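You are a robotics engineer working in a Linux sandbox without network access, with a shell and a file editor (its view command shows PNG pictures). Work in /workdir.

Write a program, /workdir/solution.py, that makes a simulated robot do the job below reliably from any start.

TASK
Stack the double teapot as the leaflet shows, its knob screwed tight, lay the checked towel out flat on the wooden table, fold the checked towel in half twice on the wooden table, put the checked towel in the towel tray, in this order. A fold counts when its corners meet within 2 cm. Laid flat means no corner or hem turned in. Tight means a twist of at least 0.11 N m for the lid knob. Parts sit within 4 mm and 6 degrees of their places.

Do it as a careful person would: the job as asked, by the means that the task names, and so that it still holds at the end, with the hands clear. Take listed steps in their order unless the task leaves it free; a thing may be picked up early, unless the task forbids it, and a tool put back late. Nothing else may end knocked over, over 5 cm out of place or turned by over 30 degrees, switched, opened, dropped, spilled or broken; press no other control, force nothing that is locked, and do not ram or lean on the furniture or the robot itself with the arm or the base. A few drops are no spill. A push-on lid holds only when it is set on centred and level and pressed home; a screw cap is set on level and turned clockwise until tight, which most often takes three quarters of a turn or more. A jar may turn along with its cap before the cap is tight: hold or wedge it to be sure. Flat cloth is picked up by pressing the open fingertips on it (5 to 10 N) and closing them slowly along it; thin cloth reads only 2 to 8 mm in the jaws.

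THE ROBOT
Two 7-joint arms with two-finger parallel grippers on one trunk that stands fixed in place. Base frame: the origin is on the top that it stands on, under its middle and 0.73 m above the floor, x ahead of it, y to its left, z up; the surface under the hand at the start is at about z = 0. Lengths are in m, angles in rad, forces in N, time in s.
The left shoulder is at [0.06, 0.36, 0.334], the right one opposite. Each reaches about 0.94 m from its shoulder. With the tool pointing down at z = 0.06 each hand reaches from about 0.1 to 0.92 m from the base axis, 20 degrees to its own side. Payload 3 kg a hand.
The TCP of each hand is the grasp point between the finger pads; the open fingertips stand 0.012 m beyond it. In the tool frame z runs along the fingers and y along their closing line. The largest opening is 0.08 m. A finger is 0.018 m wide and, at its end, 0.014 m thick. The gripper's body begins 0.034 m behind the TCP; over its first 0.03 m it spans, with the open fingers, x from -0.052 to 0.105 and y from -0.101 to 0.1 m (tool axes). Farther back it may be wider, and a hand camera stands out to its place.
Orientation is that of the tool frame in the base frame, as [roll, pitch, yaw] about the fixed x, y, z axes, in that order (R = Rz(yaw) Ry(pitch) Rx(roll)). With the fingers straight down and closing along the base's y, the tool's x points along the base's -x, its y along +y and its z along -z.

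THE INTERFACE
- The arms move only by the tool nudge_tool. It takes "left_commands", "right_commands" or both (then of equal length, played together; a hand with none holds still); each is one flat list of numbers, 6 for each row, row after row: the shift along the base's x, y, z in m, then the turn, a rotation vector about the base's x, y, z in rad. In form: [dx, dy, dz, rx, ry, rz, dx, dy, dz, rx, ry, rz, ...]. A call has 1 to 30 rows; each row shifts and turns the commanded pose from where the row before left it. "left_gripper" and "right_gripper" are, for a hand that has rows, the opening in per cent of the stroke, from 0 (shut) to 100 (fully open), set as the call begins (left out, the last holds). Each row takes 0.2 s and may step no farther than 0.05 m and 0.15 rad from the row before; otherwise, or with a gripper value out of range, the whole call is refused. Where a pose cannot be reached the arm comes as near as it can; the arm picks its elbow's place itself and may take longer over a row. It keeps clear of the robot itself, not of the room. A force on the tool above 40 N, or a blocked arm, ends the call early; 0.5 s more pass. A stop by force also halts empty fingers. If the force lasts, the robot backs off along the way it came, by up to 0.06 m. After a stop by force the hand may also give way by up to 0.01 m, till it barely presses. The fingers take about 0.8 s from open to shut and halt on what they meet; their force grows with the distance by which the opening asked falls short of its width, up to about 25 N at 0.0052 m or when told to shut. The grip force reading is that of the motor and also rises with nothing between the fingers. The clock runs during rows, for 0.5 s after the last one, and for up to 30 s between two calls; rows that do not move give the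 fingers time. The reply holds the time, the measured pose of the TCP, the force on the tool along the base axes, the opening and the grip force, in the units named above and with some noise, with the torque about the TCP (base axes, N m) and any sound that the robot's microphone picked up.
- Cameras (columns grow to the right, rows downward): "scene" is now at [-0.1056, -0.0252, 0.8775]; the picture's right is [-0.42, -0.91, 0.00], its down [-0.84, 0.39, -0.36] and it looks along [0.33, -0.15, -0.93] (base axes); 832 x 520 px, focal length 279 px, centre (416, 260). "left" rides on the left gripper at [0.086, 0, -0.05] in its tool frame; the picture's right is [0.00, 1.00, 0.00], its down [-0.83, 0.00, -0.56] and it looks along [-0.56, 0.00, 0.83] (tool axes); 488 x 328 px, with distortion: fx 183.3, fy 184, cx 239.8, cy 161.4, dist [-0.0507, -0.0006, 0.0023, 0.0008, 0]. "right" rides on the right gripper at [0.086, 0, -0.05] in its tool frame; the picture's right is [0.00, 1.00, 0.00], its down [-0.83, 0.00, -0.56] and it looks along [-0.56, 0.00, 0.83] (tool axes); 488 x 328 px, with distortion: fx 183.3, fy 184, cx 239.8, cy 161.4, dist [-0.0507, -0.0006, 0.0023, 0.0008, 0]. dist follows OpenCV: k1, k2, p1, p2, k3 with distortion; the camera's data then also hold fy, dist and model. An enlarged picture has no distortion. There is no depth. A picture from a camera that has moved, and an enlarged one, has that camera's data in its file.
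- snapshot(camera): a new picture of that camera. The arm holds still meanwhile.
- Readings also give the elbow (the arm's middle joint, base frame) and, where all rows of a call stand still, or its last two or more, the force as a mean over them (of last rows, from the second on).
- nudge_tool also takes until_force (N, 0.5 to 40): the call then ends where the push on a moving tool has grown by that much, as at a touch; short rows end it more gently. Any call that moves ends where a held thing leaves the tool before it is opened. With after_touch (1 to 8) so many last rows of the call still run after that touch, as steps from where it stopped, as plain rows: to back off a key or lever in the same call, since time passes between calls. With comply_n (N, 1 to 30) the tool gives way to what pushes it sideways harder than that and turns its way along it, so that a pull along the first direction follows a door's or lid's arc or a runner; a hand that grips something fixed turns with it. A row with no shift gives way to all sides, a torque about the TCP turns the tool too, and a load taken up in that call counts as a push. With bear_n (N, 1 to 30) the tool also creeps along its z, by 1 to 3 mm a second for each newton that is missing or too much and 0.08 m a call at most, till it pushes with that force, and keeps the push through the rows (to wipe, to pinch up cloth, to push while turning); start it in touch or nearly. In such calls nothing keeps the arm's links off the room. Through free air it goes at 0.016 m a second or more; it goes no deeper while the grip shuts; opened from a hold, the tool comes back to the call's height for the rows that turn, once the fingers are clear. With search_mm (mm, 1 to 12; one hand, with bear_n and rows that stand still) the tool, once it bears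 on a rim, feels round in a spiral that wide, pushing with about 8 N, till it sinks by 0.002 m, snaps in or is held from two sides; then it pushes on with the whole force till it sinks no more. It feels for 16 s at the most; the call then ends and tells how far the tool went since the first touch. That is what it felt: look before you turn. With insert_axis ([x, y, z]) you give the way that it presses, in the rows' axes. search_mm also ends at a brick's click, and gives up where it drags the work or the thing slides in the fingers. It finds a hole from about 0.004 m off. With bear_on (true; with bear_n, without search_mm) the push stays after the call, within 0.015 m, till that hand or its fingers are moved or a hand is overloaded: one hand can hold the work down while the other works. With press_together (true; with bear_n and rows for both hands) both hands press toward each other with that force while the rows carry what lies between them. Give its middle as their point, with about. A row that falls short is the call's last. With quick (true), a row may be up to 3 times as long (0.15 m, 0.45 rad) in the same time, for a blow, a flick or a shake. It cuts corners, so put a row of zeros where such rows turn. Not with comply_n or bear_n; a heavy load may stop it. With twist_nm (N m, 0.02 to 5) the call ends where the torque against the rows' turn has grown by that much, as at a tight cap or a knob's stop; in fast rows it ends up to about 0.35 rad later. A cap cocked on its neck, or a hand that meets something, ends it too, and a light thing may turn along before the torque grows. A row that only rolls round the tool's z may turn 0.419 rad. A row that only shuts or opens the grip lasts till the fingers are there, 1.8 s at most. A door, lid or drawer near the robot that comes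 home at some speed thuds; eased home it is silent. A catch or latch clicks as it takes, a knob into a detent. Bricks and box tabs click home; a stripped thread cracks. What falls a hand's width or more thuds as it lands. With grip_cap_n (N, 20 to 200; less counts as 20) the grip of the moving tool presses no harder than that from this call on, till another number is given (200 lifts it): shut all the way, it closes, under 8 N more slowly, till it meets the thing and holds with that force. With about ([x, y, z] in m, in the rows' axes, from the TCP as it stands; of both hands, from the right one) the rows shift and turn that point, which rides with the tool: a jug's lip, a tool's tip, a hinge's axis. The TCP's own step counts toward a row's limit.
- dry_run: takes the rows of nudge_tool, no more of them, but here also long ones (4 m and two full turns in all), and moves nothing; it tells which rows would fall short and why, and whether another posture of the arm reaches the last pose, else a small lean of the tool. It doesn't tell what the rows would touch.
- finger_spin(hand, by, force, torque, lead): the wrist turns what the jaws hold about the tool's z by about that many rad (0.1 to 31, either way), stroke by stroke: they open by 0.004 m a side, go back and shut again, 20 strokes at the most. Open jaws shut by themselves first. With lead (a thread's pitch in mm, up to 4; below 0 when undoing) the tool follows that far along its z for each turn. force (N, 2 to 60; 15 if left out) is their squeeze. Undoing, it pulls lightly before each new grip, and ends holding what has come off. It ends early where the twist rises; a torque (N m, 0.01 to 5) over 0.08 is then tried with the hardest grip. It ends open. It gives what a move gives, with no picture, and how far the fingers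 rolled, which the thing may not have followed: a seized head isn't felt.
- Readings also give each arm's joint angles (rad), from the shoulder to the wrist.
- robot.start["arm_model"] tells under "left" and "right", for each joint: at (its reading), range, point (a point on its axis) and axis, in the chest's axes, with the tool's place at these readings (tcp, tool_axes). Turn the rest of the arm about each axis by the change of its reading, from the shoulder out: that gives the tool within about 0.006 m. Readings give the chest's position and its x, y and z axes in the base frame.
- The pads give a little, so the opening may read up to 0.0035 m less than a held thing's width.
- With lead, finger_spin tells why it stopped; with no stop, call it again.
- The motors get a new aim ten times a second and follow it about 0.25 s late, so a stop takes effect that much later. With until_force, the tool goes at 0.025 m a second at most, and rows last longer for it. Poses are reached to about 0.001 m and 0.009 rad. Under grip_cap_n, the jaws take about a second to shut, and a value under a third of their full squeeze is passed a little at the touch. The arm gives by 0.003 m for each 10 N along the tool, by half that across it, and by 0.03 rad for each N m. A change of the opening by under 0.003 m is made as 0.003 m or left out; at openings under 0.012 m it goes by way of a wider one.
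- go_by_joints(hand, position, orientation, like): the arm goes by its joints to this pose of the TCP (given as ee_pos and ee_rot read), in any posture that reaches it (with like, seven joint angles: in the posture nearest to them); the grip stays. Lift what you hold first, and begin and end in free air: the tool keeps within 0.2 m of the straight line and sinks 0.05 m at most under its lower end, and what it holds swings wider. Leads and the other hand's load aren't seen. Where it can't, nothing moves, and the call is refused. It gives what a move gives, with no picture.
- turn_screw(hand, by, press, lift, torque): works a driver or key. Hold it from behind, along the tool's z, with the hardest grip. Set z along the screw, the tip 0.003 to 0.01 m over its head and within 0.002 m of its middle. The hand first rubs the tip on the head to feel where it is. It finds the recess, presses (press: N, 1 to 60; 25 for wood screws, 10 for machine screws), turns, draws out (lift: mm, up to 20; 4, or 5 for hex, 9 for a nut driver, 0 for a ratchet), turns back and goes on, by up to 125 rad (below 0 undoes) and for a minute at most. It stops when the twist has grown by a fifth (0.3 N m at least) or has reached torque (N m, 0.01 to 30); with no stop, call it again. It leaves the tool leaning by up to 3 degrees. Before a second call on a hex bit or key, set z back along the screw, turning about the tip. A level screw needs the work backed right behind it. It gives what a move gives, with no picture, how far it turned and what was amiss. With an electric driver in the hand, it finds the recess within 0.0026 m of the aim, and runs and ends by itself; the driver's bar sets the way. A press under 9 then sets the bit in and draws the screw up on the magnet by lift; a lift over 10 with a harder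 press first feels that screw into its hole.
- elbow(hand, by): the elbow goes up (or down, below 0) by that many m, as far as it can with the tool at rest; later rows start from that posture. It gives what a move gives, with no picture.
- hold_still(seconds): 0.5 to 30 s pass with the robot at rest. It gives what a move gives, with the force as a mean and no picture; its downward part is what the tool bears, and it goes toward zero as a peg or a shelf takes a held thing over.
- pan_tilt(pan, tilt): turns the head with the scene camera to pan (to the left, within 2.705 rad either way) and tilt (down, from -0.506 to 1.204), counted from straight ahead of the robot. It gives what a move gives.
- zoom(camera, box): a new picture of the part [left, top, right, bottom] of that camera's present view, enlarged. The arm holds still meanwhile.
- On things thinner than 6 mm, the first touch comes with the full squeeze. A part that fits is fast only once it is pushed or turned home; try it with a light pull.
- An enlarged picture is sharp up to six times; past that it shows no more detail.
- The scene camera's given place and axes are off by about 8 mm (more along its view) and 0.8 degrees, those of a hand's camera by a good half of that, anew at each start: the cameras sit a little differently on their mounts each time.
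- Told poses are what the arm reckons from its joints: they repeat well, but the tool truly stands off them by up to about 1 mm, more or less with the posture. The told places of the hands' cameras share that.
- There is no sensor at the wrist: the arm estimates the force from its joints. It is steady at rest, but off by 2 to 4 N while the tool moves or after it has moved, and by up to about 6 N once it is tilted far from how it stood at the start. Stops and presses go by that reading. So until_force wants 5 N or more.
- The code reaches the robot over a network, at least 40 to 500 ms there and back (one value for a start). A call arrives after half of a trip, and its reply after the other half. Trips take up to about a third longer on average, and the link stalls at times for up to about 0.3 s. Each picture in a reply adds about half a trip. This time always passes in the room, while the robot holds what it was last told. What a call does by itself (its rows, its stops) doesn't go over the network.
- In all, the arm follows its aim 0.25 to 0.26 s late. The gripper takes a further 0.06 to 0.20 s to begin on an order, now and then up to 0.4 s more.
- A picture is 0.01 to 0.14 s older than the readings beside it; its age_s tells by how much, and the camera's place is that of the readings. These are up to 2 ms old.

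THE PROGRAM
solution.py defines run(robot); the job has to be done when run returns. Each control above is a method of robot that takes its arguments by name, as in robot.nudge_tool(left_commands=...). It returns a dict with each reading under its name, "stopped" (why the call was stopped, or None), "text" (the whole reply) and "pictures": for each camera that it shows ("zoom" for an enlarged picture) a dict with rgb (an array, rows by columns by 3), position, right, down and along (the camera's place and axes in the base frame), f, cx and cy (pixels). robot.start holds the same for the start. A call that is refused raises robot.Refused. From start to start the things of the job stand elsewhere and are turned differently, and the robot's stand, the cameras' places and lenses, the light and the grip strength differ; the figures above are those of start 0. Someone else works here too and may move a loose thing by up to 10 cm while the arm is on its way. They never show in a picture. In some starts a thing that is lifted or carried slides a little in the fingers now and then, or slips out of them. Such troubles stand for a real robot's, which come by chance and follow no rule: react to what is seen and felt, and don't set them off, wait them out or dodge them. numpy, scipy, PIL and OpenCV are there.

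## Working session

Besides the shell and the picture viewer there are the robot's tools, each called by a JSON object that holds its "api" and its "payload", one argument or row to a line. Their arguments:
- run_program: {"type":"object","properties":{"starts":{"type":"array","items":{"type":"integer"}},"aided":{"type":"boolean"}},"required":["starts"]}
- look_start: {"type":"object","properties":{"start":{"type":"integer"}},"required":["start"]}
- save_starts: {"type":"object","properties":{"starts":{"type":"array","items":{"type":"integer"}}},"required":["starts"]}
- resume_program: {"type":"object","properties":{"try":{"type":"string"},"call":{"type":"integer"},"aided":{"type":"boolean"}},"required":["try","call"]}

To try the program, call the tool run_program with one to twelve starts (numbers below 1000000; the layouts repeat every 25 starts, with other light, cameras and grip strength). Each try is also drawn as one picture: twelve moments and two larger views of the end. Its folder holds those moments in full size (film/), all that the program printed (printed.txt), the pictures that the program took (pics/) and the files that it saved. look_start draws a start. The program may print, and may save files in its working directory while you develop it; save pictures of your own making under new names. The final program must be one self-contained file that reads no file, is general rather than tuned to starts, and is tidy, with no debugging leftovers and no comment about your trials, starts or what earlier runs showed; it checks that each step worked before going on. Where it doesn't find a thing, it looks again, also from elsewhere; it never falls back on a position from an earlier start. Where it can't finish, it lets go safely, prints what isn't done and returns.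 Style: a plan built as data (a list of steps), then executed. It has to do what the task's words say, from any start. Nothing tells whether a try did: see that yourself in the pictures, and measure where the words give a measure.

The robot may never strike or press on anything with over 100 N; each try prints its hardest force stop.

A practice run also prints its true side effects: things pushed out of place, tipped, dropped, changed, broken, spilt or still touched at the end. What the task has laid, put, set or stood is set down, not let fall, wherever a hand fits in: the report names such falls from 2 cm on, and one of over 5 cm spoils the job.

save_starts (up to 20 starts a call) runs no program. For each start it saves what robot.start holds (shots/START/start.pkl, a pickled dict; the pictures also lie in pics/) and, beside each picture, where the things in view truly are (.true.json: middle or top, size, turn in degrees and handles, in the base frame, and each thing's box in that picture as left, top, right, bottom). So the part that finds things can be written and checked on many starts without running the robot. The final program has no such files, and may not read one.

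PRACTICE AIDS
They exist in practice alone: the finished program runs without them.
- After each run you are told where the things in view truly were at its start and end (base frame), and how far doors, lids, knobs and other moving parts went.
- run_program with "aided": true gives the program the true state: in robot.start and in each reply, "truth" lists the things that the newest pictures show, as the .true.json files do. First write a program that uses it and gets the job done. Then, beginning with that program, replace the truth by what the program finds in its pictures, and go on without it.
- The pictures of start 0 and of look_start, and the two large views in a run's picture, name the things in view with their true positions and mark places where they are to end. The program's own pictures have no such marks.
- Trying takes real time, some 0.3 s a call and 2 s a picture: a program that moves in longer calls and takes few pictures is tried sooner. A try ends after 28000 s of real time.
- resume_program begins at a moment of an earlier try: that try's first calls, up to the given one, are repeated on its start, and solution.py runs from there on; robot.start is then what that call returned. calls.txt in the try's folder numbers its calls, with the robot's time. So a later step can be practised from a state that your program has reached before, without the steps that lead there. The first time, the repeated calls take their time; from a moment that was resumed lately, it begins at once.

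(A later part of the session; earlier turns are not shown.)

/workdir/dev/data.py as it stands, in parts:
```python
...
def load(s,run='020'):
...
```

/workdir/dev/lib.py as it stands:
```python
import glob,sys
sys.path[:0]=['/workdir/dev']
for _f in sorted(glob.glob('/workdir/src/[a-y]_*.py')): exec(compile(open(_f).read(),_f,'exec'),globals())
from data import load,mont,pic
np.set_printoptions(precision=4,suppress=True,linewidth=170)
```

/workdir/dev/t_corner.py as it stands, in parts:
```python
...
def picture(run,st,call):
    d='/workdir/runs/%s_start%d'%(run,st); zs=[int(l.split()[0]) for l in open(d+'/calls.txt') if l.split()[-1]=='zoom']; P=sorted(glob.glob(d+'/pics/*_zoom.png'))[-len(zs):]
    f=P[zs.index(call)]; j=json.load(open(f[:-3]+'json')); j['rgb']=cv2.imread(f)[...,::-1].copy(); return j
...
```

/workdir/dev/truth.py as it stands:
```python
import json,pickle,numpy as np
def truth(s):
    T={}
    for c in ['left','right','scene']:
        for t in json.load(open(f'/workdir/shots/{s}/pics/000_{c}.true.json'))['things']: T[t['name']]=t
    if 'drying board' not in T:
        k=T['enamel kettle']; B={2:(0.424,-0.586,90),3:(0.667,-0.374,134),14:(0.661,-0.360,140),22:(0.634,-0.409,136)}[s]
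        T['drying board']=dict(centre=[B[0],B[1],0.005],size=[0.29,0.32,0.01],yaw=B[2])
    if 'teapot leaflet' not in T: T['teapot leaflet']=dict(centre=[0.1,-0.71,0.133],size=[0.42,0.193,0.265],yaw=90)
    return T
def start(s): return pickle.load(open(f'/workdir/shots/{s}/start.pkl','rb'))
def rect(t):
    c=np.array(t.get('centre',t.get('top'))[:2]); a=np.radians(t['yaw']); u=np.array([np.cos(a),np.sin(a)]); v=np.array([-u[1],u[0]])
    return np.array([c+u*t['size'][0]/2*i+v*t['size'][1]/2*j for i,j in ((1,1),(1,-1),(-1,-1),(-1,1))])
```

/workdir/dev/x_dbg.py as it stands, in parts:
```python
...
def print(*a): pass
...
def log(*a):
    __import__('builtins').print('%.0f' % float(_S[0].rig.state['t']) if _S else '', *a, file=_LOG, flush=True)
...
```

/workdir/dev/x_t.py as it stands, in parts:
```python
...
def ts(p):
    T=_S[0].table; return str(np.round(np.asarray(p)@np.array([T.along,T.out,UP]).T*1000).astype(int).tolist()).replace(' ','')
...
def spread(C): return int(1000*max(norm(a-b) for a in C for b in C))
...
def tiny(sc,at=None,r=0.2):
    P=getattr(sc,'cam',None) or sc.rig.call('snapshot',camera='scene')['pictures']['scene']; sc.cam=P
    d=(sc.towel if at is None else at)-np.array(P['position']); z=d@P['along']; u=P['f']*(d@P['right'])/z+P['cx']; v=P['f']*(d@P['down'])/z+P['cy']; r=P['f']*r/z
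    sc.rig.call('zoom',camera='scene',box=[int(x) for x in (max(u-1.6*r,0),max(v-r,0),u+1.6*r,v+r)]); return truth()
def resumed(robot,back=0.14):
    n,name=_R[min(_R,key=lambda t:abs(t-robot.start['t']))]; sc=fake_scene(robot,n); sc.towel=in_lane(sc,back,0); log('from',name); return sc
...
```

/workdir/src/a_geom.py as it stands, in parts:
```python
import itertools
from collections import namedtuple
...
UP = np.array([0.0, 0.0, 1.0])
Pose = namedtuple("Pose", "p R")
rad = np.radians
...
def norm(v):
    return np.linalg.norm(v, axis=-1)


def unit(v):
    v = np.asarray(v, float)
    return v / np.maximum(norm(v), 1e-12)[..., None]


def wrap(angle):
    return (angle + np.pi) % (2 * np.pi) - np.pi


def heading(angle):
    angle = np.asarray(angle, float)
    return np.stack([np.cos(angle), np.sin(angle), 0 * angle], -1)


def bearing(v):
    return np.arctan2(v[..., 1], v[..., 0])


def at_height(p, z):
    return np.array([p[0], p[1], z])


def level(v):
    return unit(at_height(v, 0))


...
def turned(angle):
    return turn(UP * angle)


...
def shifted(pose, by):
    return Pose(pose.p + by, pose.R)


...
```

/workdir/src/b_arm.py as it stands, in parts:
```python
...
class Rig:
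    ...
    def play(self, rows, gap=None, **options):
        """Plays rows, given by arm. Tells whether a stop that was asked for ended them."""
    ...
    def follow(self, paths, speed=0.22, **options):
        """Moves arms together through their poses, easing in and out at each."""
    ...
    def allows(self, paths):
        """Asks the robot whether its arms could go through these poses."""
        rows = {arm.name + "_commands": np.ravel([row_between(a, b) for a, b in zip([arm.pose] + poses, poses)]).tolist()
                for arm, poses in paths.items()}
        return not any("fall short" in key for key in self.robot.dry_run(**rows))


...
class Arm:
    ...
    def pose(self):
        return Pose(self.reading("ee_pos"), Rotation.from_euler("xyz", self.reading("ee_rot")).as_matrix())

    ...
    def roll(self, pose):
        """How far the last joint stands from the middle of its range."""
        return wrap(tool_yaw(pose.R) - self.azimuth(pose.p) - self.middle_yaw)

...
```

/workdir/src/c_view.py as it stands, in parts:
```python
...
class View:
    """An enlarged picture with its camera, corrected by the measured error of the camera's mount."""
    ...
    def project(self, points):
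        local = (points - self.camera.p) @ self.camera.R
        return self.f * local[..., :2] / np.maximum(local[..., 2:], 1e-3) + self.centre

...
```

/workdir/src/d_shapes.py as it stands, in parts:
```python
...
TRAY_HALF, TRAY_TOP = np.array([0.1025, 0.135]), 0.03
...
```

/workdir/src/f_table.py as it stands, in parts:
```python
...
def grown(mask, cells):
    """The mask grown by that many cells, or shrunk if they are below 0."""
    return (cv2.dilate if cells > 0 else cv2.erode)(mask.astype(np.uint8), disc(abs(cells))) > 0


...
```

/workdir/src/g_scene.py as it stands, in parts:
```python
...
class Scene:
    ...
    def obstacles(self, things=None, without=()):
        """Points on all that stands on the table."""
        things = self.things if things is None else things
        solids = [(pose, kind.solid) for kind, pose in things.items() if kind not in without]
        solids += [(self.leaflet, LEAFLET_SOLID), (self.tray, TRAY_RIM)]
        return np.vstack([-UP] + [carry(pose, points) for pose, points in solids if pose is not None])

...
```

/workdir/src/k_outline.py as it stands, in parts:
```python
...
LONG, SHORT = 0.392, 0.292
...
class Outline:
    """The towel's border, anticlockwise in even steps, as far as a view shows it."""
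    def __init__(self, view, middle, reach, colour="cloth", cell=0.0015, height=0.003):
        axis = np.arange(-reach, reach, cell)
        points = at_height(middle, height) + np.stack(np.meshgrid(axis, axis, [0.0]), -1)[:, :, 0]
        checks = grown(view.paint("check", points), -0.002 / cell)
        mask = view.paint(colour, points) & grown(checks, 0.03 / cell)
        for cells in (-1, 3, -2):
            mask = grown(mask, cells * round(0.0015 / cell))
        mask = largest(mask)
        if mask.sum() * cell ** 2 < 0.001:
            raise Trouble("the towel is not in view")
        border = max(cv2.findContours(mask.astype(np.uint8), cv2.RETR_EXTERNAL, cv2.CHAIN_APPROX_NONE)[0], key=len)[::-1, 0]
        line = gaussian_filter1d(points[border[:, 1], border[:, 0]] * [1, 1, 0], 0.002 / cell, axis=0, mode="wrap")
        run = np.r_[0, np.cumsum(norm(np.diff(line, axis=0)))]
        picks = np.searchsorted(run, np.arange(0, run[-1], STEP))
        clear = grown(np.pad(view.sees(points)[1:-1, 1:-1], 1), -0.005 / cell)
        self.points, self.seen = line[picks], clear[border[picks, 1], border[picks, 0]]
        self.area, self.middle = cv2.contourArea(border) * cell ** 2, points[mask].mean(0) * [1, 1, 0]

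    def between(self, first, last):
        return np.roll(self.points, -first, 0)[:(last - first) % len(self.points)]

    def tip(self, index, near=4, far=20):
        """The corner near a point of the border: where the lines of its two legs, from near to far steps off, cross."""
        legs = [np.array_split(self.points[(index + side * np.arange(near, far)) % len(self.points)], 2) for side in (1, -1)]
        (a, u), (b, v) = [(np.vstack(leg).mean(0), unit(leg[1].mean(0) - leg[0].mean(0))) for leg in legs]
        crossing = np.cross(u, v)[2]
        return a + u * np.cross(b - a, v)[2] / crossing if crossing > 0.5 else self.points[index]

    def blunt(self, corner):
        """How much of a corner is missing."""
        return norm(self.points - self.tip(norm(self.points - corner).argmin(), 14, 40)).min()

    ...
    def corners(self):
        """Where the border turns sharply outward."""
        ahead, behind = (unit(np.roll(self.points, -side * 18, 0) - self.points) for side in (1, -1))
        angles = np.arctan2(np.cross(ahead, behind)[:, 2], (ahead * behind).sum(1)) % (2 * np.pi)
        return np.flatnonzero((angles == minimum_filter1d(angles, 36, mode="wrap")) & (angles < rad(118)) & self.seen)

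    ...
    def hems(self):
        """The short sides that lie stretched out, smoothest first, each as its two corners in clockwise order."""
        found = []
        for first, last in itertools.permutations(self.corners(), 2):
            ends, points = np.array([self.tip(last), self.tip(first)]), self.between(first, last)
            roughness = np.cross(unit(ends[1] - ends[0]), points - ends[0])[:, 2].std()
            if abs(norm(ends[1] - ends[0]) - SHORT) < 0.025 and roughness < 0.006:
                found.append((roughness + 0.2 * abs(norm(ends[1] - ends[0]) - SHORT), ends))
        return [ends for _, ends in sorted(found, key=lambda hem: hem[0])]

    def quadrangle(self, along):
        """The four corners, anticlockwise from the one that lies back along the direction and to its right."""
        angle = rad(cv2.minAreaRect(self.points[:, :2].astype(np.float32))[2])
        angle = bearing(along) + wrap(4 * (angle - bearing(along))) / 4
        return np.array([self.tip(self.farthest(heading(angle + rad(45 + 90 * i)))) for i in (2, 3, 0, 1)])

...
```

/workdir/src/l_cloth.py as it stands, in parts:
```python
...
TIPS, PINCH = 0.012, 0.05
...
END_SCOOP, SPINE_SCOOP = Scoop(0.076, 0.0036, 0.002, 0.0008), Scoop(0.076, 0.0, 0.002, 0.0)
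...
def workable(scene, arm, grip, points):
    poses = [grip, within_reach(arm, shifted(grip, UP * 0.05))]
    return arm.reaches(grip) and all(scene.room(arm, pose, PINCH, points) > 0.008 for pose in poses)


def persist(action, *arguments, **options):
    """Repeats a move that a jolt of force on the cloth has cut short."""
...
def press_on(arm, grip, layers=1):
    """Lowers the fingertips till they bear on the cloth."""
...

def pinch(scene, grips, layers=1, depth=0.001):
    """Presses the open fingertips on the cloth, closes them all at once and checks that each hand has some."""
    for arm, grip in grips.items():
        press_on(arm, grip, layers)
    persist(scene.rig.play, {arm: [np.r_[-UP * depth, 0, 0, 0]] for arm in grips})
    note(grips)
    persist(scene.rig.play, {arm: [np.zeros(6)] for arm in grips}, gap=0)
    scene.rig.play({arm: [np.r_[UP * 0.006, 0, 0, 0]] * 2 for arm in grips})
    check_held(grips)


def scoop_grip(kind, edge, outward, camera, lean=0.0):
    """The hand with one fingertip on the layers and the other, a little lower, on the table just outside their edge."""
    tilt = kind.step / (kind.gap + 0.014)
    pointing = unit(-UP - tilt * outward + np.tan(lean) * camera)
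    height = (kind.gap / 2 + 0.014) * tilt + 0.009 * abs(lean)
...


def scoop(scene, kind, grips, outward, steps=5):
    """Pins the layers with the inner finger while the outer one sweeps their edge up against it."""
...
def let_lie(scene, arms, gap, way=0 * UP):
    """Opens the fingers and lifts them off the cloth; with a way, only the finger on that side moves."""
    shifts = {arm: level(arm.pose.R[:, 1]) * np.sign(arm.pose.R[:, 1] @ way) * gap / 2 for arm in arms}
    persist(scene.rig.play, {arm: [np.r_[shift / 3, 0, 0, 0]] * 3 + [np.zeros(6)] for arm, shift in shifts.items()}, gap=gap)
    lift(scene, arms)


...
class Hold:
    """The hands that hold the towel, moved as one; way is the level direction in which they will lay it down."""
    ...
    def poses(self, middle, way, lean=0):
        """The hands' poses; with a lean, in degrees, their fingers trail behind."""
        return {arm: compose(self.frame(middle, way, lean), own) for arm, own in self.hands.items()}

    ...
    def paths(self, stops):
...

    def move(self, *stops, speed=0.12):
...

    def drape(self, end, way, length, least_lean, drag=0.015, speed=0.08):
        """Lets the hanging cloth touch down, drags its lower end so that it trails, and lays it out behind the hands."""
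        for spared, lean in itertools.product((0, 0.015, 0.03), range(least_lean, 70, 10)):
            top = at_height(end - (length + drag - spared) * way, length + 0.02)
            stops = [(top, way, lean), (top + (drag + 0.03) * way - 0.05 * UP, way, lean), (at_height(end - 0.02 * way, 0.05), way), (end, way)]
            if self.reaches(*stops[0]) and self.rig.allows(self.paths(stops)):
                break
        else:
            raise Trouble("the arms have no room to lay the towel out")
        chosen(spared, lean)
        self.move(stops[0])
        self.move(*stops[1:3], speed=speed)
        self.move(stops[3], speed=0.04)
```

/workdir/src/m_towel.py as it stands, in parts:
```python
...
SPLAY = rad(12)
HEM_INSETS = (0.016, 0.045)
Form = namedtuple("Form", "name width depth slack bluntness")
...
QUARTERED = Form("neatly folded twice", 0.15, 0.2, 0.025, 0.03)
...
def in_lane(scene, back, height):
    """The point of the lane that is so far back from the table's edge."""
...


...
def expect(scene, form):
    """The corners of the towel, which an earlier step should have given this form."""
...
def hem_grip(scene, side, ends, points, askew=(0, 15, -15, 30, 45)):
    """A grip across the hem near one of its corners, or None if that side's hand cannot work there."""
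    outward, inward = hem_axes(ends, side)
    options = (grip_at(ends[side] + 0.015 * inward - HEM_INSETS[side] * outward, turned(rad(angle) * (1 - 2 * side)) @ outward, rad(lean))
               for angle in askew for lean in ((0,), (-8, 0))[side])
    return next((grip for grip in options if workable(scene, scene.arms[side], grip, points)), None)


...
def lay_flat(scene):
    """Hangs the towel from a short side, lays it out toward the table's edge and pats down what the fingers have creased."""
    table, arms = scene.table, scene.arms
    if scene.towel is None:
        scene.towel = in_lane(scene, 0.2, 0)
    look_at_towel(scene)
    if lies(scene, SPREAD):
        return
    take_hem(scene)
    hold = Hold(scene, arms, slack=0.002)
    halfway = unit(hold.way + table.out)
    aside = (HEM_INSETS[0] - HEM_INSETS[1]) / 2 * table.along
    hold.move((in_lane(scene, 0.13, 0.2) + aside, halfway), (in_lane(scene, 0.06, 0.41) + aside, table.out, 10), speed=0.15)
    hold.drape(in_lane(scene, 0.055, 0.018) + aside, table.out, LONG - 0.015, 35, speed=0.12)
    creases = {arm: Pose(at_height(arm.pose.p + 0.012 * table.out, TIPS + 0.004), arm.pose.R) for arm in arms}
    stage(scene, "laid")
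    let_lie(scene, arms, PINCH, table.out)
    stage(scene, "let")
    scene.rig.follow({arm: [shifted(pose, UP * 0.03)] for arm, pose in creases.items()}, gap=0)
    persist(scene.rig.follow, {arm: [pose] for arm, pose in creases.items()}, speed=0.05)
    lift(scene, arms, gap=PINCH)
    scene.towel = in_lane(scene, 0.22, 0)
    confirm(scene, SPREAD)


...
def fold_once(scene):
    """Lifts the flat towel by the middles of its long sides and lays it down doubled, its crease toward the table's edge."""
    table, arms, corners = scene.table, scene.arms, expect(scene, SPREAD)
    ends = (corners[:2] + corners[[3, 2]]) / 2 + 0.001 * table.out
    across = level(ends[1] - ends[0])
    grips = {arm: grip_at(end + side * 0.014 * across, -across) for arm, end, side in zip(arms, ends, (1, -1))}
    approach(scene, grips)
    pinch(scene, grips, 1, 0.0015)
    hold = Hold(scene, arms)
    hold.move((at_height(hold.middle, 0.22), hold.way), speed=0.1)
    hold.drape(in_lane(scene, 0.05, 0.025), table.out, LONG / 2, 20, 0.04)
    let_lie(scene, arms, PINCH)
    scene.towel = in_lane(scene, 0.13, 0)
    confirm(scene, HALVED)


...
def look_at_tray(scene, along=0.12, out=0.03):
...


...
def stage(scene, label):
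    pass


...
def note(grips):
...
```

View /workdir/pics/m0.png

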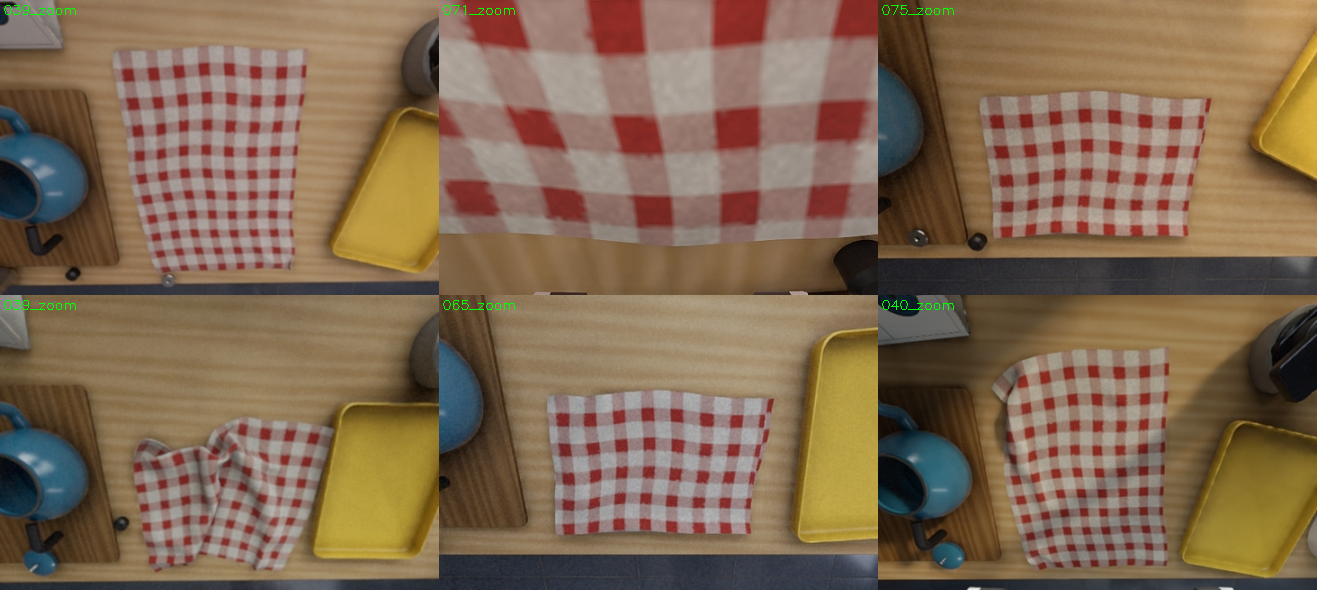

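```bash
cd /workdir && tail -8 runs/102_start16/joints.txt | cut -d' ' -f1,16-21,28-31; grep -c . runs/102_start16/log.txt; grep spike runs/102_start16/log.txt; cat > dev/t_hem.py <<'EOF'
from t_corner import *
from truth import truth
M={int(f.split('start')[1].split('/')[0]):json.load(open(f)) for f in sorted(glob.glob('/workdir/runs/*/mount.json'))}
for f in sorted(glob.glob('/workdir/runs/*/data.json')):
    run,st=f.split('/')[-2].split('_start'); st=int(st); D=json.load(open(f))
    if 'look' not in D or st not in M: continue
    d=D['look'][0]; a=rad(truth(st%25)['wooden table']['yaw']-90); out,along=heading(a),heading(a-np.pi/2); C=np.array(d['C'])/1000@np.array([along,out,UP])
    if C[2,2]<0.01: continue
    try: o=Outline(View(picture(run,st,d['c']),np.array(M[st][0]),np.array(M[st][1])),C.mean(0),0.35)
    except Exception as e: print(run,st,e); continue
    r=[]
    for first,last in itertools.permutations(o.corners(),2):
        ends,points=np.array([o.tip(last),o.tip(first)]),o.between(first,last); rough=np.cross(unit(ends[1]-ends[0]),points-ends[0])[:,2].std(); L=norm(ends[1]-ends[0])
        if abs(L-SHORT)<0.035 and rough<0.012: r.append('%s%s L%d r%.1f d%.1f'%(*['c%d(%d)'%(norm((C-e)[:,:2]).argmin(),1000*norm((C-e)[:,:2]).min()) for e in ends],1000*L,1000*rough,level(ends[1]-ends[0])@(along-out)))
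    print(run,st,'true %d'%(1000*norm(C[0]-C[3])),' | '.join(r))
EOF
./mk; cd dev; python t_hem.py
```

```text
53 0.461 0.36 0.38 0.363 -0.358 0.064 0.8 0.499 -0.9 3.6
54 0.385 -0.096 0.064 0.363 -0.358 0.064 0.499 0.499 -0.5 3.6
56 0.386 -0.096 0.038 0.362 -0.358 0.039 0.499 0.499 2.0 1.9
57 0.387 -0.096 0.014 0.363 -0.358 0.04 0.499 0.499 1.1 1.9
58 0.387 -0.096 0.014 0.364 -0.359 0.014 0.499 0.499 0.3 0.4
59 0.387 -0.096 0.014 0.364 -0.359 0.013 0.499 0.499 0.3 12.9
60 0.388 -0.097 0.014 0.364 -0.359 0.014 0.499 0.499 2.0 1.5
61 0.388 -0.097 0.014 0.364 -0.359 0.014 0.499 0.499 0.5 1.5
12
74    spike in row 1 (right hand 33
76    spike in row 1 (right hand 35
127    spike in row 1 (right hand 59
128    spike in row 1 (right hand 60
130    spike in row 1 (right hand 61
095 1 true 288 c0(2)c3(2) L285 r1.1 d1.1 | c1(2)c0(2) L274 r3.8 d0.9
095 10 true 288 c1(1)c0(2) L272 r3.7 d0.7 | c0(2)c3(4) L283 r1.0 d1.2
095 11 true 288 c0(2)c3(0) L286 r1.3 d1.1 | c1(4)c0(2) L270 r3.8 d1.0
095 12 true 288 c0(3)c3(4) L282 r1.4 d1.1 | c1(4)c0(3) L275 r4.2 d1.0
095 13 true 288 c1(1)c0(3) L276 r3.8 d0.9 | c0(3)c3(2) L284 r1.0 d1.1
095 2 true 288 c1(3)c0(4) L274 r4.3 d1.1 | c0(4)c3(3) L285 r1.4 d0.9
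095 4 true 288 c0(3)c3(4) L286 r1.1 d1.1 | c1(5)c0(3) L277 r4.6 d0.9
095 5 true 288 c1(1)c0(3) L276 r4.9 d0.9 | c0(3)c3(3) L287 r0.9 d1.1
095 6 true 288 c0(3)c3(1) L284 r1.1 d1.0 | c1(1)c0(3) L275 r3.6 d1.0
095 7 true 288 c0(7)c3(4) L283 r8.4 d1.1 | c1(11)c0(7) L274 r4.8 d0.9
095 8 true 288 c0(7)c3(2) L282 r4.6 d1.2 | c1(3)c0(7) L271 r4.6 d0.8
095 9 true 289 c0(2)c3(4) L286 r1.3 d1.1 | c1(4)c0(2) L278 r4.3 d0.9
102 12 true 288 c0(6)c3(4) L279 r1.2 d1.1 | c1(1)c0(6) L275 r3.5 d1.0
102 16 true 288 c1(3)c0(3) L272 r4.8 d1.0 | c0(3)c3(2) L285 r1.2 d1.0
102 2 true 288 c1(2)c0(6) L273 r4.7 d1.1 | c0(6)c3(4) L281 r1.3 d0.9
102 7 true 288 c1(10)c0(8) L273 r4.6 d0.9 | c0(8)c3(3) L283 r8.4 d1.1
102 8 true 288 c1(4)c0(6) L270 r5.0 d0.8 | c0(6)c3(3) L283 r4.4 d1.2
102 9 true 289 c0(4)c3(6) L285 r1.3 d1.1 | c1(3)c0(4) L277 r4.2 d0.9
```

```bash
cd /workdir && python - <<'EOF'
p='src/m_towel.py'; s=open(p).read()
s=s.replace("HEM_INSETS = (0.016, 0.045)","HEM_INSETS = (0.016, 0.024)")
s=s.replace("for angle in askew for lean in ((0,), (-8, 0))[side])","for angle in askew for lean in (0, 8)[:side + 1])")
s=s.replace('''    hold.drape(in_lane(scene, 0.055, 0.018) + aside, table.out, LONG - 0.015, 35, speed=0.12)
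    creases = {arm: Pose(at_height(arm.pose.p + 0.012 * table.out, TIPS + 0.004), arm.pose.R) for arm in arms}
''','''    end = in_lane(scene, 0.055, 0.019) + aside
    hold.drape(end, table.out, LONG - 0.015, 35, speed=0.12, flourish=15)
    creases = hold.poses(at_height(end + 0.012 * table.out, TIPS + 0.004), table.out)
''')
open(p,'w').write(s)
p='src/l_cloth.py'; s=open(p).read()
s=s.replace("drag=0.015, speed=0.08):","drag=0.015, speed=0.08, flourish=0):")
s=s.replace("(at_height(end - 0.02 * way, 0.05), way), (end, way)]","(at_height(end - (0.02 - 0.0015 * flourish) * way, 0.05), way, -flourish), (end, way, -flourish)]")
s=s.replace("shifts = {arm: level(arm.pose.R[:, 1]) * np.sign","shifts = {arm: arm.pose.R[:, 1] * np.sign")
s=s.replace('''def pinch(scene, grips, layers=1, depth=0.001):
    """Presses the open fingertips on the cloth, closes them all at once and checks that each hand has some."""
    for arm, grip in grips.items():
        press_on(arm, grip, layers)
    persist(scene.rig.play, {arm: [np.r_[-UP * depth, 0, 0, 0]] for arm in grips})
    note(grips)
''','''def bear_on(scene, grips, layers, depth):
    """Sets the fingertips on the cloth and presses them in, less deeply if a jolt of force ends that."""
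    for arm, grip in grips.items():
        press_on(arm, grip, layers)
    for share in (1, 0.6, 0.3):
        with contextlib.suppress(Trouble):
            scene.rig.play({arm: [np.r_[-UP * depth * share, 0, 0, 0]] for arm in grips})
            break
    note(grips)


def pinch(scene, grips, depth=0.001):
    """Presses the open fingertips on the cloth, closes them all at once and checks that each hand has some."""
    bear_on(scene, grips, 1, depth)
''')
s=s.replace('''    for arm, grip in grips.items():
        press_on(arm, grip, 3)
    persist(scene.rig.play, {arm: [np.r_[-kind.press * UP, 0, 0, 0]] for arm in grips})
    note(grips)
''','''    bear_on(scene, grips, 3, kind.press)
''')
open(p,'w').write(s)
p='src/m_towel.py'; s=open(p).read()
s=s.replace("pinch(scene, grips, 1, 0.0015)","pinch(scene, grips, 0.0015)")
open(p,'w').write(s)
p='src/k_outline.py'; s=open(p).read()
s=s.replace("roughness = np.cross(unit(ends[1] - ends[0]), points - ends[0])[:, 2].std()","roughness = np.median(np.abs(np.cross(unit(ends[1] - ends[0]), points - ends[0])[:, 2]))")
s=s.replace("found.append((roughness + 0.2 * abs(norm(ends[1] - ends[0]) - SHORT), ends))","found.append((roughness + 0.3 * abs(norm(ends[1] - ends[0]) - SHORT), ends))")
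open(p,'w').write(s)
p='src/a_geom.py'; s=open(p).read()
s=s.replace("import itertools","import contextlib\nimport itertools")
open(p,'w').write(s)
EOF
sed -i 's/rough=np.cross(unit(ends\[1\]-ends\[0\]),points-ends\[0\])\[:,2\].std()/rough=np.median(np.abs(np.cross(unit(ends[1]-ends[0]),points-ends[0])[:,2]))/' dev/t_hem.py; ./mk; (cd dev; python t_hem.py | tail -6); cat src/a_geom.py | head -30; ./mx dev/x_whole.py
```

```text
102 12 true 288 c0(6)c3(4) L279 r1.7 d1.1 | c1(1)c0(6) L275 r3.3 d1.0
102 16 true 288 c1(3)c0(3) L272 r3.6 d1.0 | c0(3)c3(2) L285 r1.0 d1.0
102 2 true 288 c1(2)c0(6) L273 r3.7 d1.1 | c0(6)c3(4) L281 r0.9 d0.9
102 7 true 288 c1(10)c0(8) L273 r3.3 d0.9 | c0(8)c3(3) L283 r1.7 d1.1
102 8 true 288 c1(4)c0(6) L270 r3.8 d0.8 | c0(6)c3(3) L283 r1.0 d1.2
102 9 true 289 c0(4)c3(6) L285 r0.9 d1.1 | c1(3)c0(4) L277 r2.7 d0.9
import contextlib
import itertools
from collections import namedtuple

import cv2
import numpy as np
from scipy.ndimage import gaussian_filter1d, minimum_filter1d
from scipy.optimize import least_squares
from scipy.spatial import cKDTree
from scipy.spatial.transform import Rotation

# ---------------------------------------------------------------- geometry

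UP = np.array([0.0, 0.0, 1.0])
Pose = namedtuple("Pose", "p R")
rad = np.radians


class Trouble(Exception):
    """A step did not work out and may be tried again."""


class Undone(Trouble):
    """What an earlier step achieved no longer holds."""


def norm(v):
    return np.linalg.norm(v, axis=-1)
```

{"api": "run_program", "payload": {
  "starts": [7,8,9,13,12,6],
  "aided": true
}}

```text
start 7: the program ran to its end; ended at 108 s after 50 calls; force stops 1, the hardest at 40 N; side effects: none; picture: runs/103_start7/film.png
truly, at the start (base frame, m): enamel kettle middle [0.559, -0.315, 0.06], turned 45.0 degrees; enamel teapot middle [0.687, -0.496, 0.048], turned -45.0 degrees; tea strainer middle [0.789, -0.452, 0.028], turned -60.0 degrees; teapot lid middle [0.733, -0.237, 0.03], turned 41.0 degrees; knob collar middle [0.534, -0.108, 0.004], turned -45.0 degrees; lid knob middle [0.559, -0.172, 0.01], turned 62.0 degrees; checked towel middle [0.38, -0.057, 0.01], its own corners [[0.567, -0.04, 0.001], [0.365, 0.138, 0.014], [0.378, -0.066, 0.013], [0.383, -0.262, 0.002]], 60% lying open; wooden table top [0.265, -0.251, 0.0], turned 135.0 degrees; towel tray top [0.191, 0.112, 0.004], turned 135.0 degrees; teapot leaflet middle [0.475, -0.657, 0.133], turned 127.0 degrees; drying board middle [0.622, -0.339, 0.005], turned 135.0 degrees
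truly, at the end (base frame, m): enamel kettle middle [0.559, -0.315, 0.06], turned 45.0 degrees; enamel teapot middle [0.687, -0.496, 0.048], turned -45.0 degrees; tea strainer middle [0.789, -0.452, 0.028], turned -60.0 degrees; teapot lid middle [0.733, -0.237, 0.03], turned 41.0 degrees; knob collar middle [0.534, -0.108, 0.004], turned -45.0 degrees; lid knob middle [0.559, -0.172, 0.01], turned 62.0 degrees; checked towel middle [0.431, -0.048, 0.003], its own corners [[0.255, -0.005, 0.001], [0.26, -0.012, 0.004], [0.465, -0.218, 0.001], [0.467, -0.206, 0.001]], 51% lying open; wooden table top [0.265, -0.251, 0.0], turned 135.0 degrees; towel tray top [0.191, 0.112, 0.004], turned 135.0 degrees; towel tray middle [0.191, 0.112, 0.015], turned 135.0 degrees

start 8: the program ran to its end; ended at 119 s after 49 calls; force stops 0; side effects: none; picture: runs/103_start8/film.png
truly, at the start (base frame, m): enamel kettle middle [0.559, -0.315, 0.06], turned 45.0 degrees; enamel teapot middle [0.643, -0.446, 0.05], turned 45.0 degrees; tea strainer middle [0.796, -0.44, 0.028], turned -114.0 degrees; teapot lid middle [0.777, -0.231, 0.021], turned -125.0 degrees; knob collar middle [0.536, -0.085, 0.005], turned 112.0 degrees; lid knob middle [0.751, -0.489, 0.01], turned 125.0 degrees; checked towel middle [0.393, -0.059, 0.01], its own corners [[0.577, -0.021, 0.001], [0.353, 0.137, 0.001], [0.391, -0.066, 0.012], [0.418, -0.262, 0.002]], 59% lying open; wooden table top [0.265, -0.251, 0.0], turned 135.0 degrees; towel tray top [0.192, 0.142, 0.004], turned 139.0 degrees; teapot leaflet middle [0.46, -0.613, 0.133], turned 139.0 degrees; drying board middle [0.622, -0.339, 0.005], turned 135.0 degrees
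truly, at the end (base frame, m): enamel kettle middle [0.559, -0.315, 0.06], turned 45.0 degrees; enamel teapot middle [0.643, -0.446, 0.05], turned 45.0 degrees; tea strainer middle [0.796, -0.44, 0.028], turned -114.0 degrees; teapot lid middle [0.777, -0.231, 0.021], turned -125.0 degrees; knob collar middle [0.538, -0.098, 0.004], turned 111.0 degrees; lid knob middle [0.751, -0.489, 0.01], turned 125.0 degrees; checked towel middle [0.431, -0.047, 0.003], its own corners [[0.254, -0.004, 0.002], [0.259, -0.011, 0.003], [0.463, -0.218, 0.005], [0.468, -0.202, 0.001]], 51% lying open; wooden table top [0.265, -0.251, 0.0], turned 135.0 degrees; towel tray top [0.192, 0.142, 0.004], turned 139.0 degrees

start 9: the program ran to its end; ended at 64 s after 30 calls; force stops 0; side effects: none; picture: runs/103_start9/film.png
truly, at the start (base frame, m): enamel kettle middle [0.523, -0.28, 0.06], turned 45.0 degrees; enamel teapot middle [0.608, -0.411, 0.05], turned 45.0 degrees; tea strainer middle [0.743, -0.435, 0.028], turned 123.0 degrees; teapot lid middle [0.653, -0.172, 0.03], turned -129.0 degrees; knob collar middle [0.801, -0.359, 0.004], turned 76.0 degrees; lid knob middle [0.719, -0.314, 0.02], turned 67.0 degrees; checked towel middle [0.354, -0.063, 0.01], its own corners [[0.539, -0.028, 0.001], [0.317, 0.134, 0.001], [0.353, -0.07, 0.013], [0.375, -0.267, 0.002]], 59% lying open; wooden table top [0.23, -0.216, 0.0], turned 135.0 degrees; towel tray top [0.164, 0.176, 0.004], turned 123.0 degrees; teapot leaflet middle [0.409, -0.563, 0.133], turned 140.0 degrees; drying board middle [0.587, -0.304, 0.005], turned 135.0 degrees
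truly, at the end (base frame, m): enamel kettle middle [0.523, -0.28, 0.06], turned 45.0 degrees; enamel teapot middle [0.608, -0.411, 0.05], turned 45.0 degrees; tea strainer middle [0.743, -0.435, 0.028], turned 123.0 degrees; teapot lid middle [0.653, -0.172, 0.03], turned -129.0 degrees; knob collar middle [0.801, -0.359, 0.004], turned 76.0 degrees; lid knob middle [0.719, -0.314, 0.02], turned 67.0 degrees; checked towel middle [0.357, -0.077, 0.001], its own corners [[0.375, 0.177, 0.001], [0.12, -0.125, 0.001], [0.337, -0.317, 0.001], [0.583, -0.021, 0.005]], 99% lying open; wooden table top [0.23, -0.216, 0.0], turned 135.0 degrees; towel tray top [0.164, 0.176, 0.004], turned 123.0 degrees

start 13: the program ran to its end; ended at 69 s after 30 calls; force stops 0; side effects: none; picture: runs/103_start13/film.png
truly, at the start (base frame, m): enamel kettle middle [0.523, -0.28, 0.06], turned 45.0 degrees; enamel teapot middle [0.641, -0.428, 0.05], turned 97.0 degrees; tea strainer middle [0.803, -0.372, 0.028], turned -105.0 degrees; teapot lid middle [0.724, -0.264, 0.03], turned -63.0 degrees; knob collar middle [0.405, -0.215, 0.004], turned -166.0 degrees; lid knob middle [0.58, -0.052, 0.01], turned 168.0 degrees; checked towel middle [0.299, -0.07, 0.01], its own corners [[0.485, -0.042, 0.001], [0.267, 0.128, 0.001], [0.297, -0.078, 0.013], [0.314, -0.275, 0.002]], 59% lying open; wooden table top [0.23, -0.216, 0.0], turned 135.0 degrees; towel tray top [0.152, 0.16, 0.004], turned 137.0 degrees; drying board middle [0.587, -0.304, 0.005], turned 135.0 degrees; teapot leaflet middle [0.468, -0.605, 0.133], turned 139.0 degrees
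truly, at the end (base frame, m): enamel kettle middle [0.523, -0.28, 0.06], turned 45.0 degrees; enamel teapot middle [0.641, -0.428, 0.05], turned 97.0 degrees; tea strainer middle [0.803, -0.372, 0.028], turned -105.0 degrees; teapot lid middle [0.724, -0.264, 0.03], turned -63.0 degrees; knob collar middle [0.405, -0.215, 0.004], turned -166.0 degrees; lid knob middle [0.58, -0.052, 0.01], turned 168.0 degrees; checked towel middle [0.344, -0.058, 0.002], its own corners [[0.391, 0.179, 0.014], [0.107, -0.08, 0.001], [0.299, -0.295, 0.001], [0.573, -0.022, 0.001]], 97% lying open; wooden table top [0.23, -0.216, 0.0], turned 135.0 degrees; towel tray top [0.152, 0.16, 0.004], turned 137.0 degrees

start 12: the program ran to its end; ended at 62 s after 31 calls; force stops 1, the hardest at 40 N; side effects: none; picture: runs/103_start12/film.png
truly, at the start (base frame, m): enamel kettle middle [0.558, -0.316, 0.06], turned 45.0 degrees; enamel teapot middle [0.698, -0.502, 0.046], turned -126.0 degrees; tea strainer middle [0.82, -0.277, 0.032], turned 147.0 degrees; teapot lid middle [0.857, -0.382, 0.02], turned -89.0 degrees; knob collar middle [0.572, -0.047, 0.004], turned 131.0 degrees; lid knob middle [0.718, -0.18, 0.01], turned -179.0 degrees; checked towel middle [0.315, -0.086, 0.01], its own corners [[0.502, -0.074, 0.001], [0.3, 0.113, 0.001], [0.312, -0.094, 0.013], [0.313, -0.292, 0.002]], 59% lying open; wooden table top [0.265, -0.251, 0.0], turned 135.0 degrees; towel tray top [0.144, 0.168, 0.004], turned 121.0 degrees; drying board middle [0.622, -0.339, 0.005], turned 135.0 degrees; teapot leaflet middle [0.463, -0.617, 0.133], turned 135.0 degrees
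truly, at the end (base frame, m): enamel kettle middle [0.558, -0.316, 0.06], turned 45.0 degrees; enamel teapot middle [0.698, -0.502, 0.046], turned -126.0 degrees; tea strainer middle [0.82, -0.277, 0.032], turned 147.0 degrees; teapot lid middle [0.857, -0.382, 0.02], turned -89.0 degrees; knob collar middle [0.575, -0.04, 0.004], turned 126.0 degrees; lid knob middle [0.718, -0.18, 0.01], turned -179.0 degrees; checked towel middle [0.374, -0.092, 0.001], its own corners [[0.42, 0.156, 0.001], [0.136, -0.113, 0.001], [0.329, -0.329, 0.001], [0.589, -0.053, 0.001]], 98% lying open; wooden table top [0.265, -0.251, 0.0], turned 135.0 degrees; towel tray top [0.144, 0.168, 0.004], turned 121.0 degrees

start 6: the program ran to its end; ended at 116 s after 49 calls; force stops 0; side effects: none; picture: runs/103_start6/film.png
truly, at the start (base frame, m): enamel kettle middle [0.559, -0.315, 0.06], turned 45.0 degrees; enamel teapot middle [0.746, -0.462, 0.045], turned 141.0 degrees; tea strainer middle [0.779, -0.324, 0.038], turned -160.0 degrees; teapot lid middle [0.716, -0.271, 0.03], turned 135.0 degrees; knob collar middle [0.638, -0.092, 0.004], turned 46.0 degrees; lid knob middle [0.743, -0.208, 0.01], turned -8.0 degrees; checked towel middle [0.325, -0.135, 0.01], its own corners [[0.512, -0.127, 0.001], [0.317, 0.065, 0.001], [0.323, -0.143, 0.013], [0.317, -0.34, 0.002]], 60% lying open; wooden table top [0.265, -0.251, 0.0], turned 135.0 degrees; towel tray top [0.171, 0.154, 0.004], turned 120.0 degrees; teapot leaflet middle [0.456, -0.608, 0.133], turned 137.0 degrees; drying board middle [0.622, -0.339, 0.005], turned 135.0 degrees
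truly, at the end (base frame, m): enamel kettle middle [0.559, -0.315, 0.06], turned 45.0 degrees; enamel teapot middle [0.746, -0.462, 0.045], turned 141.0 degrees; tea strainer middle [0.779, -0.324, 0.038], turned -160.0 degrees; teapot lid middle [0.716, -0.271, 0.03], turned 135.0 degrees; knob collar middle [0.638, -0.092, 0.004], turned 46.0 degrees; lid knob middle [0.743, -0.208, 0.01], turned -8.0 degrees; checked towel middle [0.43, -0.047, 0.002], its own corners [[0.252, -0.001, 0.002], [0.26, -0.011, 0.005], [0.464, -0.219, 0.001], [0.463, -0.204, 0.002]], 52% lying open; wooden table top [0.265, -0.251, 0.0], turned 135.0 degrees; towel tray top [0.171, 0.154, 0.004], turned 120.0 degrees
```

```bash
cd /workdir && ./sm 103; dev/at 3 0.9 103 9:30 13:30 12:31 7:30 8:30 6:30;  dev/dj 103 laid,let 03
```

```text
12: grips -87/0 -87/0; pinch l 3.0 r 2.7; see .1107 [289 370 280 388] mis 19 c31 o0.98 t0.015 z [1 1]; !! lay_flat | is not lying flat c3-31; 
13: grips -81/0 -81/0; pinch l 3.7 r 2.7; see .1140 [289 386 296 395] mis 31 c30 o0.97 t0.014 z [14 1]; !! lay_flat | is not lying flat c3-30; 
6: grips -88/0 -88/8; pinch l 2.6 r 2.6; see .1131 [292 385 292 389] mis 15 c30 o0.99 t0.009 z [1 1]; grips 0/0 -180/0; pinch l 3.0 r 2.6; see .0603 [302 209 307 198] mis 9 c49 F1 [-13,1,-3] [-11,10,1]; 
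7: grips -85/0 -85/0; pinch l 2.9 r 2.6; see .1114 [290 385 292 385] mis 12 c31 o0.98 t0.013 z [1 1]; grips -3/0 177/0; pinch l 2.9 r 2.6; see .0595 [300 199 305 199] mis 9 c50 F1 [-8,1,-3] [-7,10,0]; 
8: grips -79/0 -124/0; pinch l 2.7 r 3.0; see .1119 [292 381 283 387] mis 16 c30 o0.99 t0.014 z [1 3]; grips 3/0 -177/0; pinch l 2.7 r 2.7; see .0592 [298 202 305 198] mis 8 c49 F1 [-8,1,-1] [-8,15,-4]; 
9: grips -81/0 -111/0; pinch l 2.5 r 2.8; see .1180 [292 401 311 416] mis 24 c30 o0.99 t0.01 z [1 5]; !! lay_flat | is not lying flat c3-30; 
12: laid22 [[182,368,1],[467,356,7]] t23; let25 [[184,400,1],[467,370,1]] t17; 
13: laid21 [[159,351,19],[419,353,8]] t30; let24 [[153,397,16],[420,376,1]] t22; 
6: laid21 [[186,353,9],[469,356,4]] t23; let24 [[184,385,1],[472,385,1]] t13; 
7: laid22 [[184,369,1],[466,353,13]] t27; let25 [[183,397,1],[471,385,4]] t16; 
8: laid21 [[187,354,8],[450,362,2]] t32; let24 [[188,386,1],[462,382,1]] t21; 
9: laid21 [[137,354,8],[410,362,1]] t23; let24 [[139,389,1],[418,382,1]] t21; 
```

View /workdir/pics/m0.png

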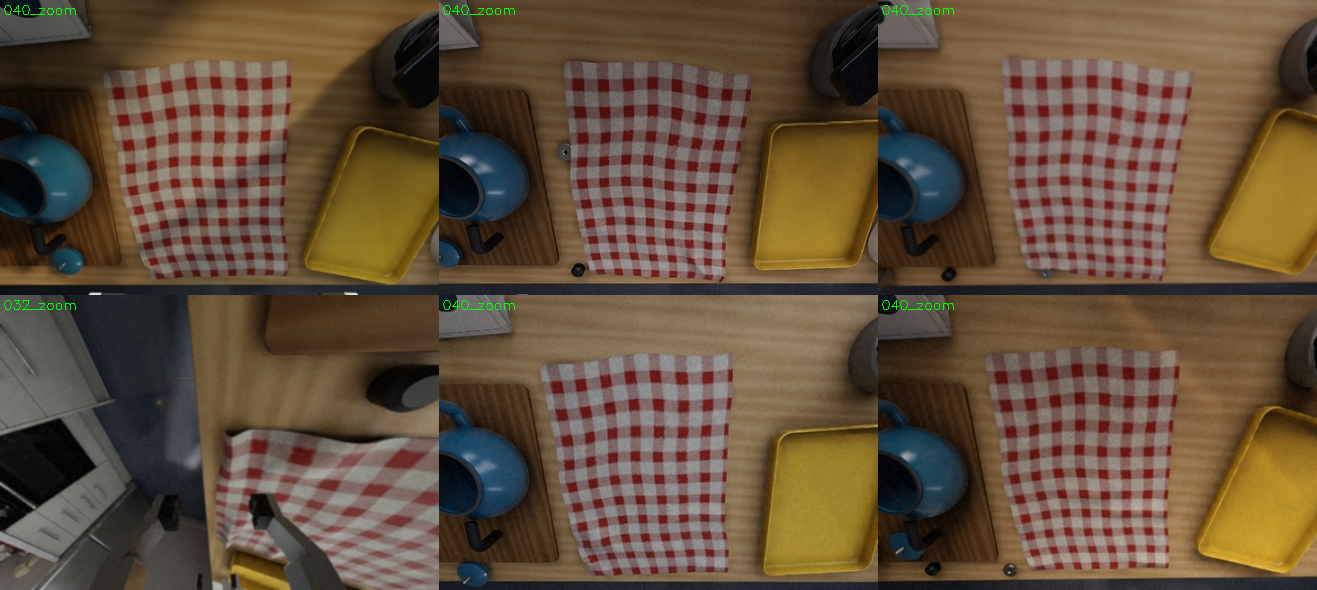

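```bash
cd /workdir && cat > dev/ol <<'EOF'
#!/usr/bin/env python
# ol RUN start:call ... : outlines drawn on pictures
import sys; sys.path.insert(0,'/workdir/dev')
from t_corner import *
from truth import truth
M={int(f.split('start')[1].split('/')[0]):json.load(open(f)) for f in sorted(glob.glob('/workdir/runs/*/mount.json'))}
ims=[]
for a in sys.argv[2:]:
    st,c=map(int,a.split(':')); D=json.load(open('/workdir/runs/%s_start%d/data.json'%(sys.argv[1],st))); d=min([e for v in D.values() for e in v],key=lambda e:abs(e['c']-c))
    f=rad(truth(st%25)['wooden table']['yaw']-90); out,along=heading(f),heading(f-np.pi/2); C=np.array(d['C'])/1000@np.array([along,out,UP])
    P=picture(sys.argv[1],st,c); v=View(P,np.array(M[st][0]),np.array(M[st][1])); o=Outline(v,C.mean(0),0.35); im=P['rgb'].copy(); im=np.clip(im*(110/im.mean()),0,255).astype(np.uint8)
    for p in v.project(o.points+UP*0.003): im[int(p[1]+.5)%im.shape[0],int(p[0]+.5)%im.shape[1]]=(0,255,0)
    for p in v.project(o.quadrangle(along)+UP*0.003): cv2.circle(im,tuple(int(x+.5) for x in p),2,(0,0,255),-1)
    for p in v.project(C): cv2.circle(im,tuple(int(x+.5) for x in p),1,(255,255,0),-1)
    ims.append(im[:,60:-60]); print(a,[int(1000*o.blunt(q)) for q in o.quadrangle(along)])
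cv2.imwrite('/workdir/pics/m0.png',np.hstack(ims)[...,::-1])
EOF
chmod +x dev/ol; ./mk; dev/ol 103 9:30 13:30 12:31
```

```text
9:30 [1, 1, 0, 0]
13:30 [1, 4, 1, 1]
12:31 [0, 3, 46, 6]
```

View /workdir/pics/m0.png

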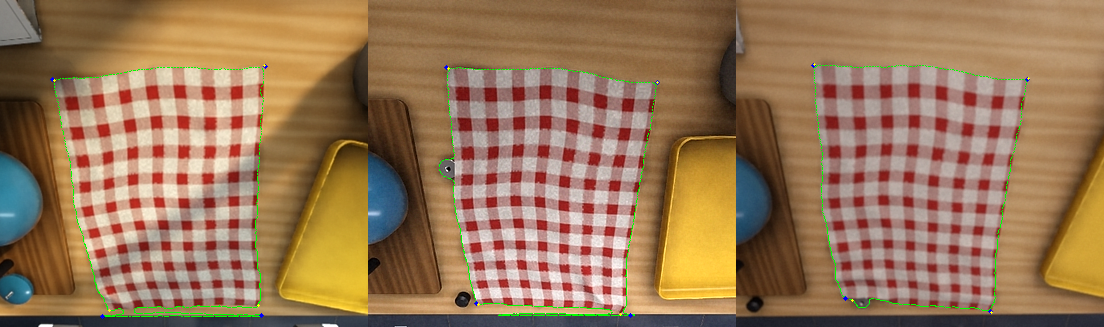

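```bash
cd /workdir && python - <<'EOF'
p='src/k_outline.py'; s=open(p).read()
s=s.replace('''        for cells in (-1, 3, -2):
            mask = grown(mask, cells * round(0.0015 / cell))
''','''        for cells in (-1, 3, -5, 3):
            mask = grown(mask, cells)
''')
open(p,'w').write(s)
p='src/m_towel.py'; s=open(p).read()
s=s.replace("end = in_lane(scene, 0.055, 0.019) + aside","end = in_lane(scene, 0.068, 0.019) + aside")
s=s.replace('''    creases = hold.poses(at_height(end + 0.012 * table.out, TIPS + 0.004), table.out)
''','')
s=s.replace('''    scene.rig.follow({arm: [shifted(pose, UP * 0.03)] for arm, pose in creases.items()}, gap=0)
    persist(scene.rig.follow, {arm: [pose] for arm, pose in creases.items()}, speed=0.05)
''','''    above, down, through = ((at_height(end + ahead * table.out, TIPS + height), table.out) for ahead, height in ((0, 0.035), (0.005, 0.003), (0.025, 0.003)))
    scene.rig.follow(hold.paths([above]), gap=0)
    persist(scene.rig.follow, hold.paths([down, through]), speed=0.05)
''')
open(p,'w').write(s)
p='src/l_cloth.py'; s=open(p).read()
s=s.replace("(0.02 - 0.0015 * flourish)","(0.02 - 0.001 * flourish)")
open(p,'w').write(s)
EOF
./mk; dev/ol 103 9:30 13:30; cat dev/points.txt; echo 100:31:299 >> dev/points.txt
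cat > dev/x_e.py <<'EOF'
def run(robot):
    sc=resumed(robot); arm=sc.right; T=sc.table
    corners=expect(sc,QUARTERED); stage(sc,'pk')
    out=level(corners[2:].mean(0)-corners[:2].mean(0)); side=np.cross(UP,out)
    middle=corners.mean(0); P=sc.outline.points[np.abs((sc.outline.points-middle)@side)<0.01]
    edge=middle+out*((P-middle)@out).max()
    K=SPINE_SCOOP
    g=min((scoop_grip(K,edge,out,c) for c in (side,-side)),key=lambda g:abs(arm.roll(g)+0.8)+10*(not workable(sc,arm,g,sc.obstacles())))
    log('roll',np.degrees(arm.roll(g)),workable(sc,arm,g,sc.obstacles()))
    scoop(sc,K,{arm:g},out,3); st(sc,'scooped')
    hold=Hold(sc,[arm],out); L=0.11; pivot=hold.middle-L*out
    way=sc.tray.R[:,0]*np.sign(sc.tray.R[:,0]@side); rim=sc.tray.p-TRAY_HALF[0]*way-0.02*np.cross(way,UP)
    A=wrap(bearing(level(rim-pivot))-bearing(out)); log('turn',np.degrees(A))
    hold.move(*[(at_height(pivot+L*turned(a)@out,0.035),turned(a)@out) for a in np.linspace(0,A,4)[1:]],speed=0.05); st(sc,'turned')
    stop=lambda d,h:(at_height(rim+d*way,h),way)
    hold.move(stop(-0.07,0.04),stop(-0.05,0.075),speed=0.05); st(sc,'up')
    hold.move(stop(0.03,0.075),speed=0.05); st(sc,'over')
    for d in np.arange(0.15,0.06,-0.01):
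        stops=[stop(d-0.03,0.06),stop(d,0.032),stop(d,0.07)]
        if sc.rig.allows(hold.paths(stops)): break
    log('depth',d); hold.move(*stops[:2],speed=0.05); st(sc,'in')
    press_on(arm,Pose(at_height(arm.pose.p,0.018),arm.pose.R),3)
    let_lie(sc,[arm],0.04); st(sc,'free')
    look_at_tray(sc)
def st(sc,label):
    C=tiny(sc,at=sc.right.pose.p*[1,1,0],r=0.22); log(label,spread(C),ts(C-C[2]*[1,1,0]),'c2',ts(C[2]),'tcp',ts(sc.right.pose.p),_TR['checked towel']['top_z'],'c%d'%_N[0])
EOF
./mx dev/x_whole.py
```

```text
9:30 [2, 1, 0, 0]
13:30 [1, 5, 2, 6]
095:6:29 095:1:48 095:13:29
```

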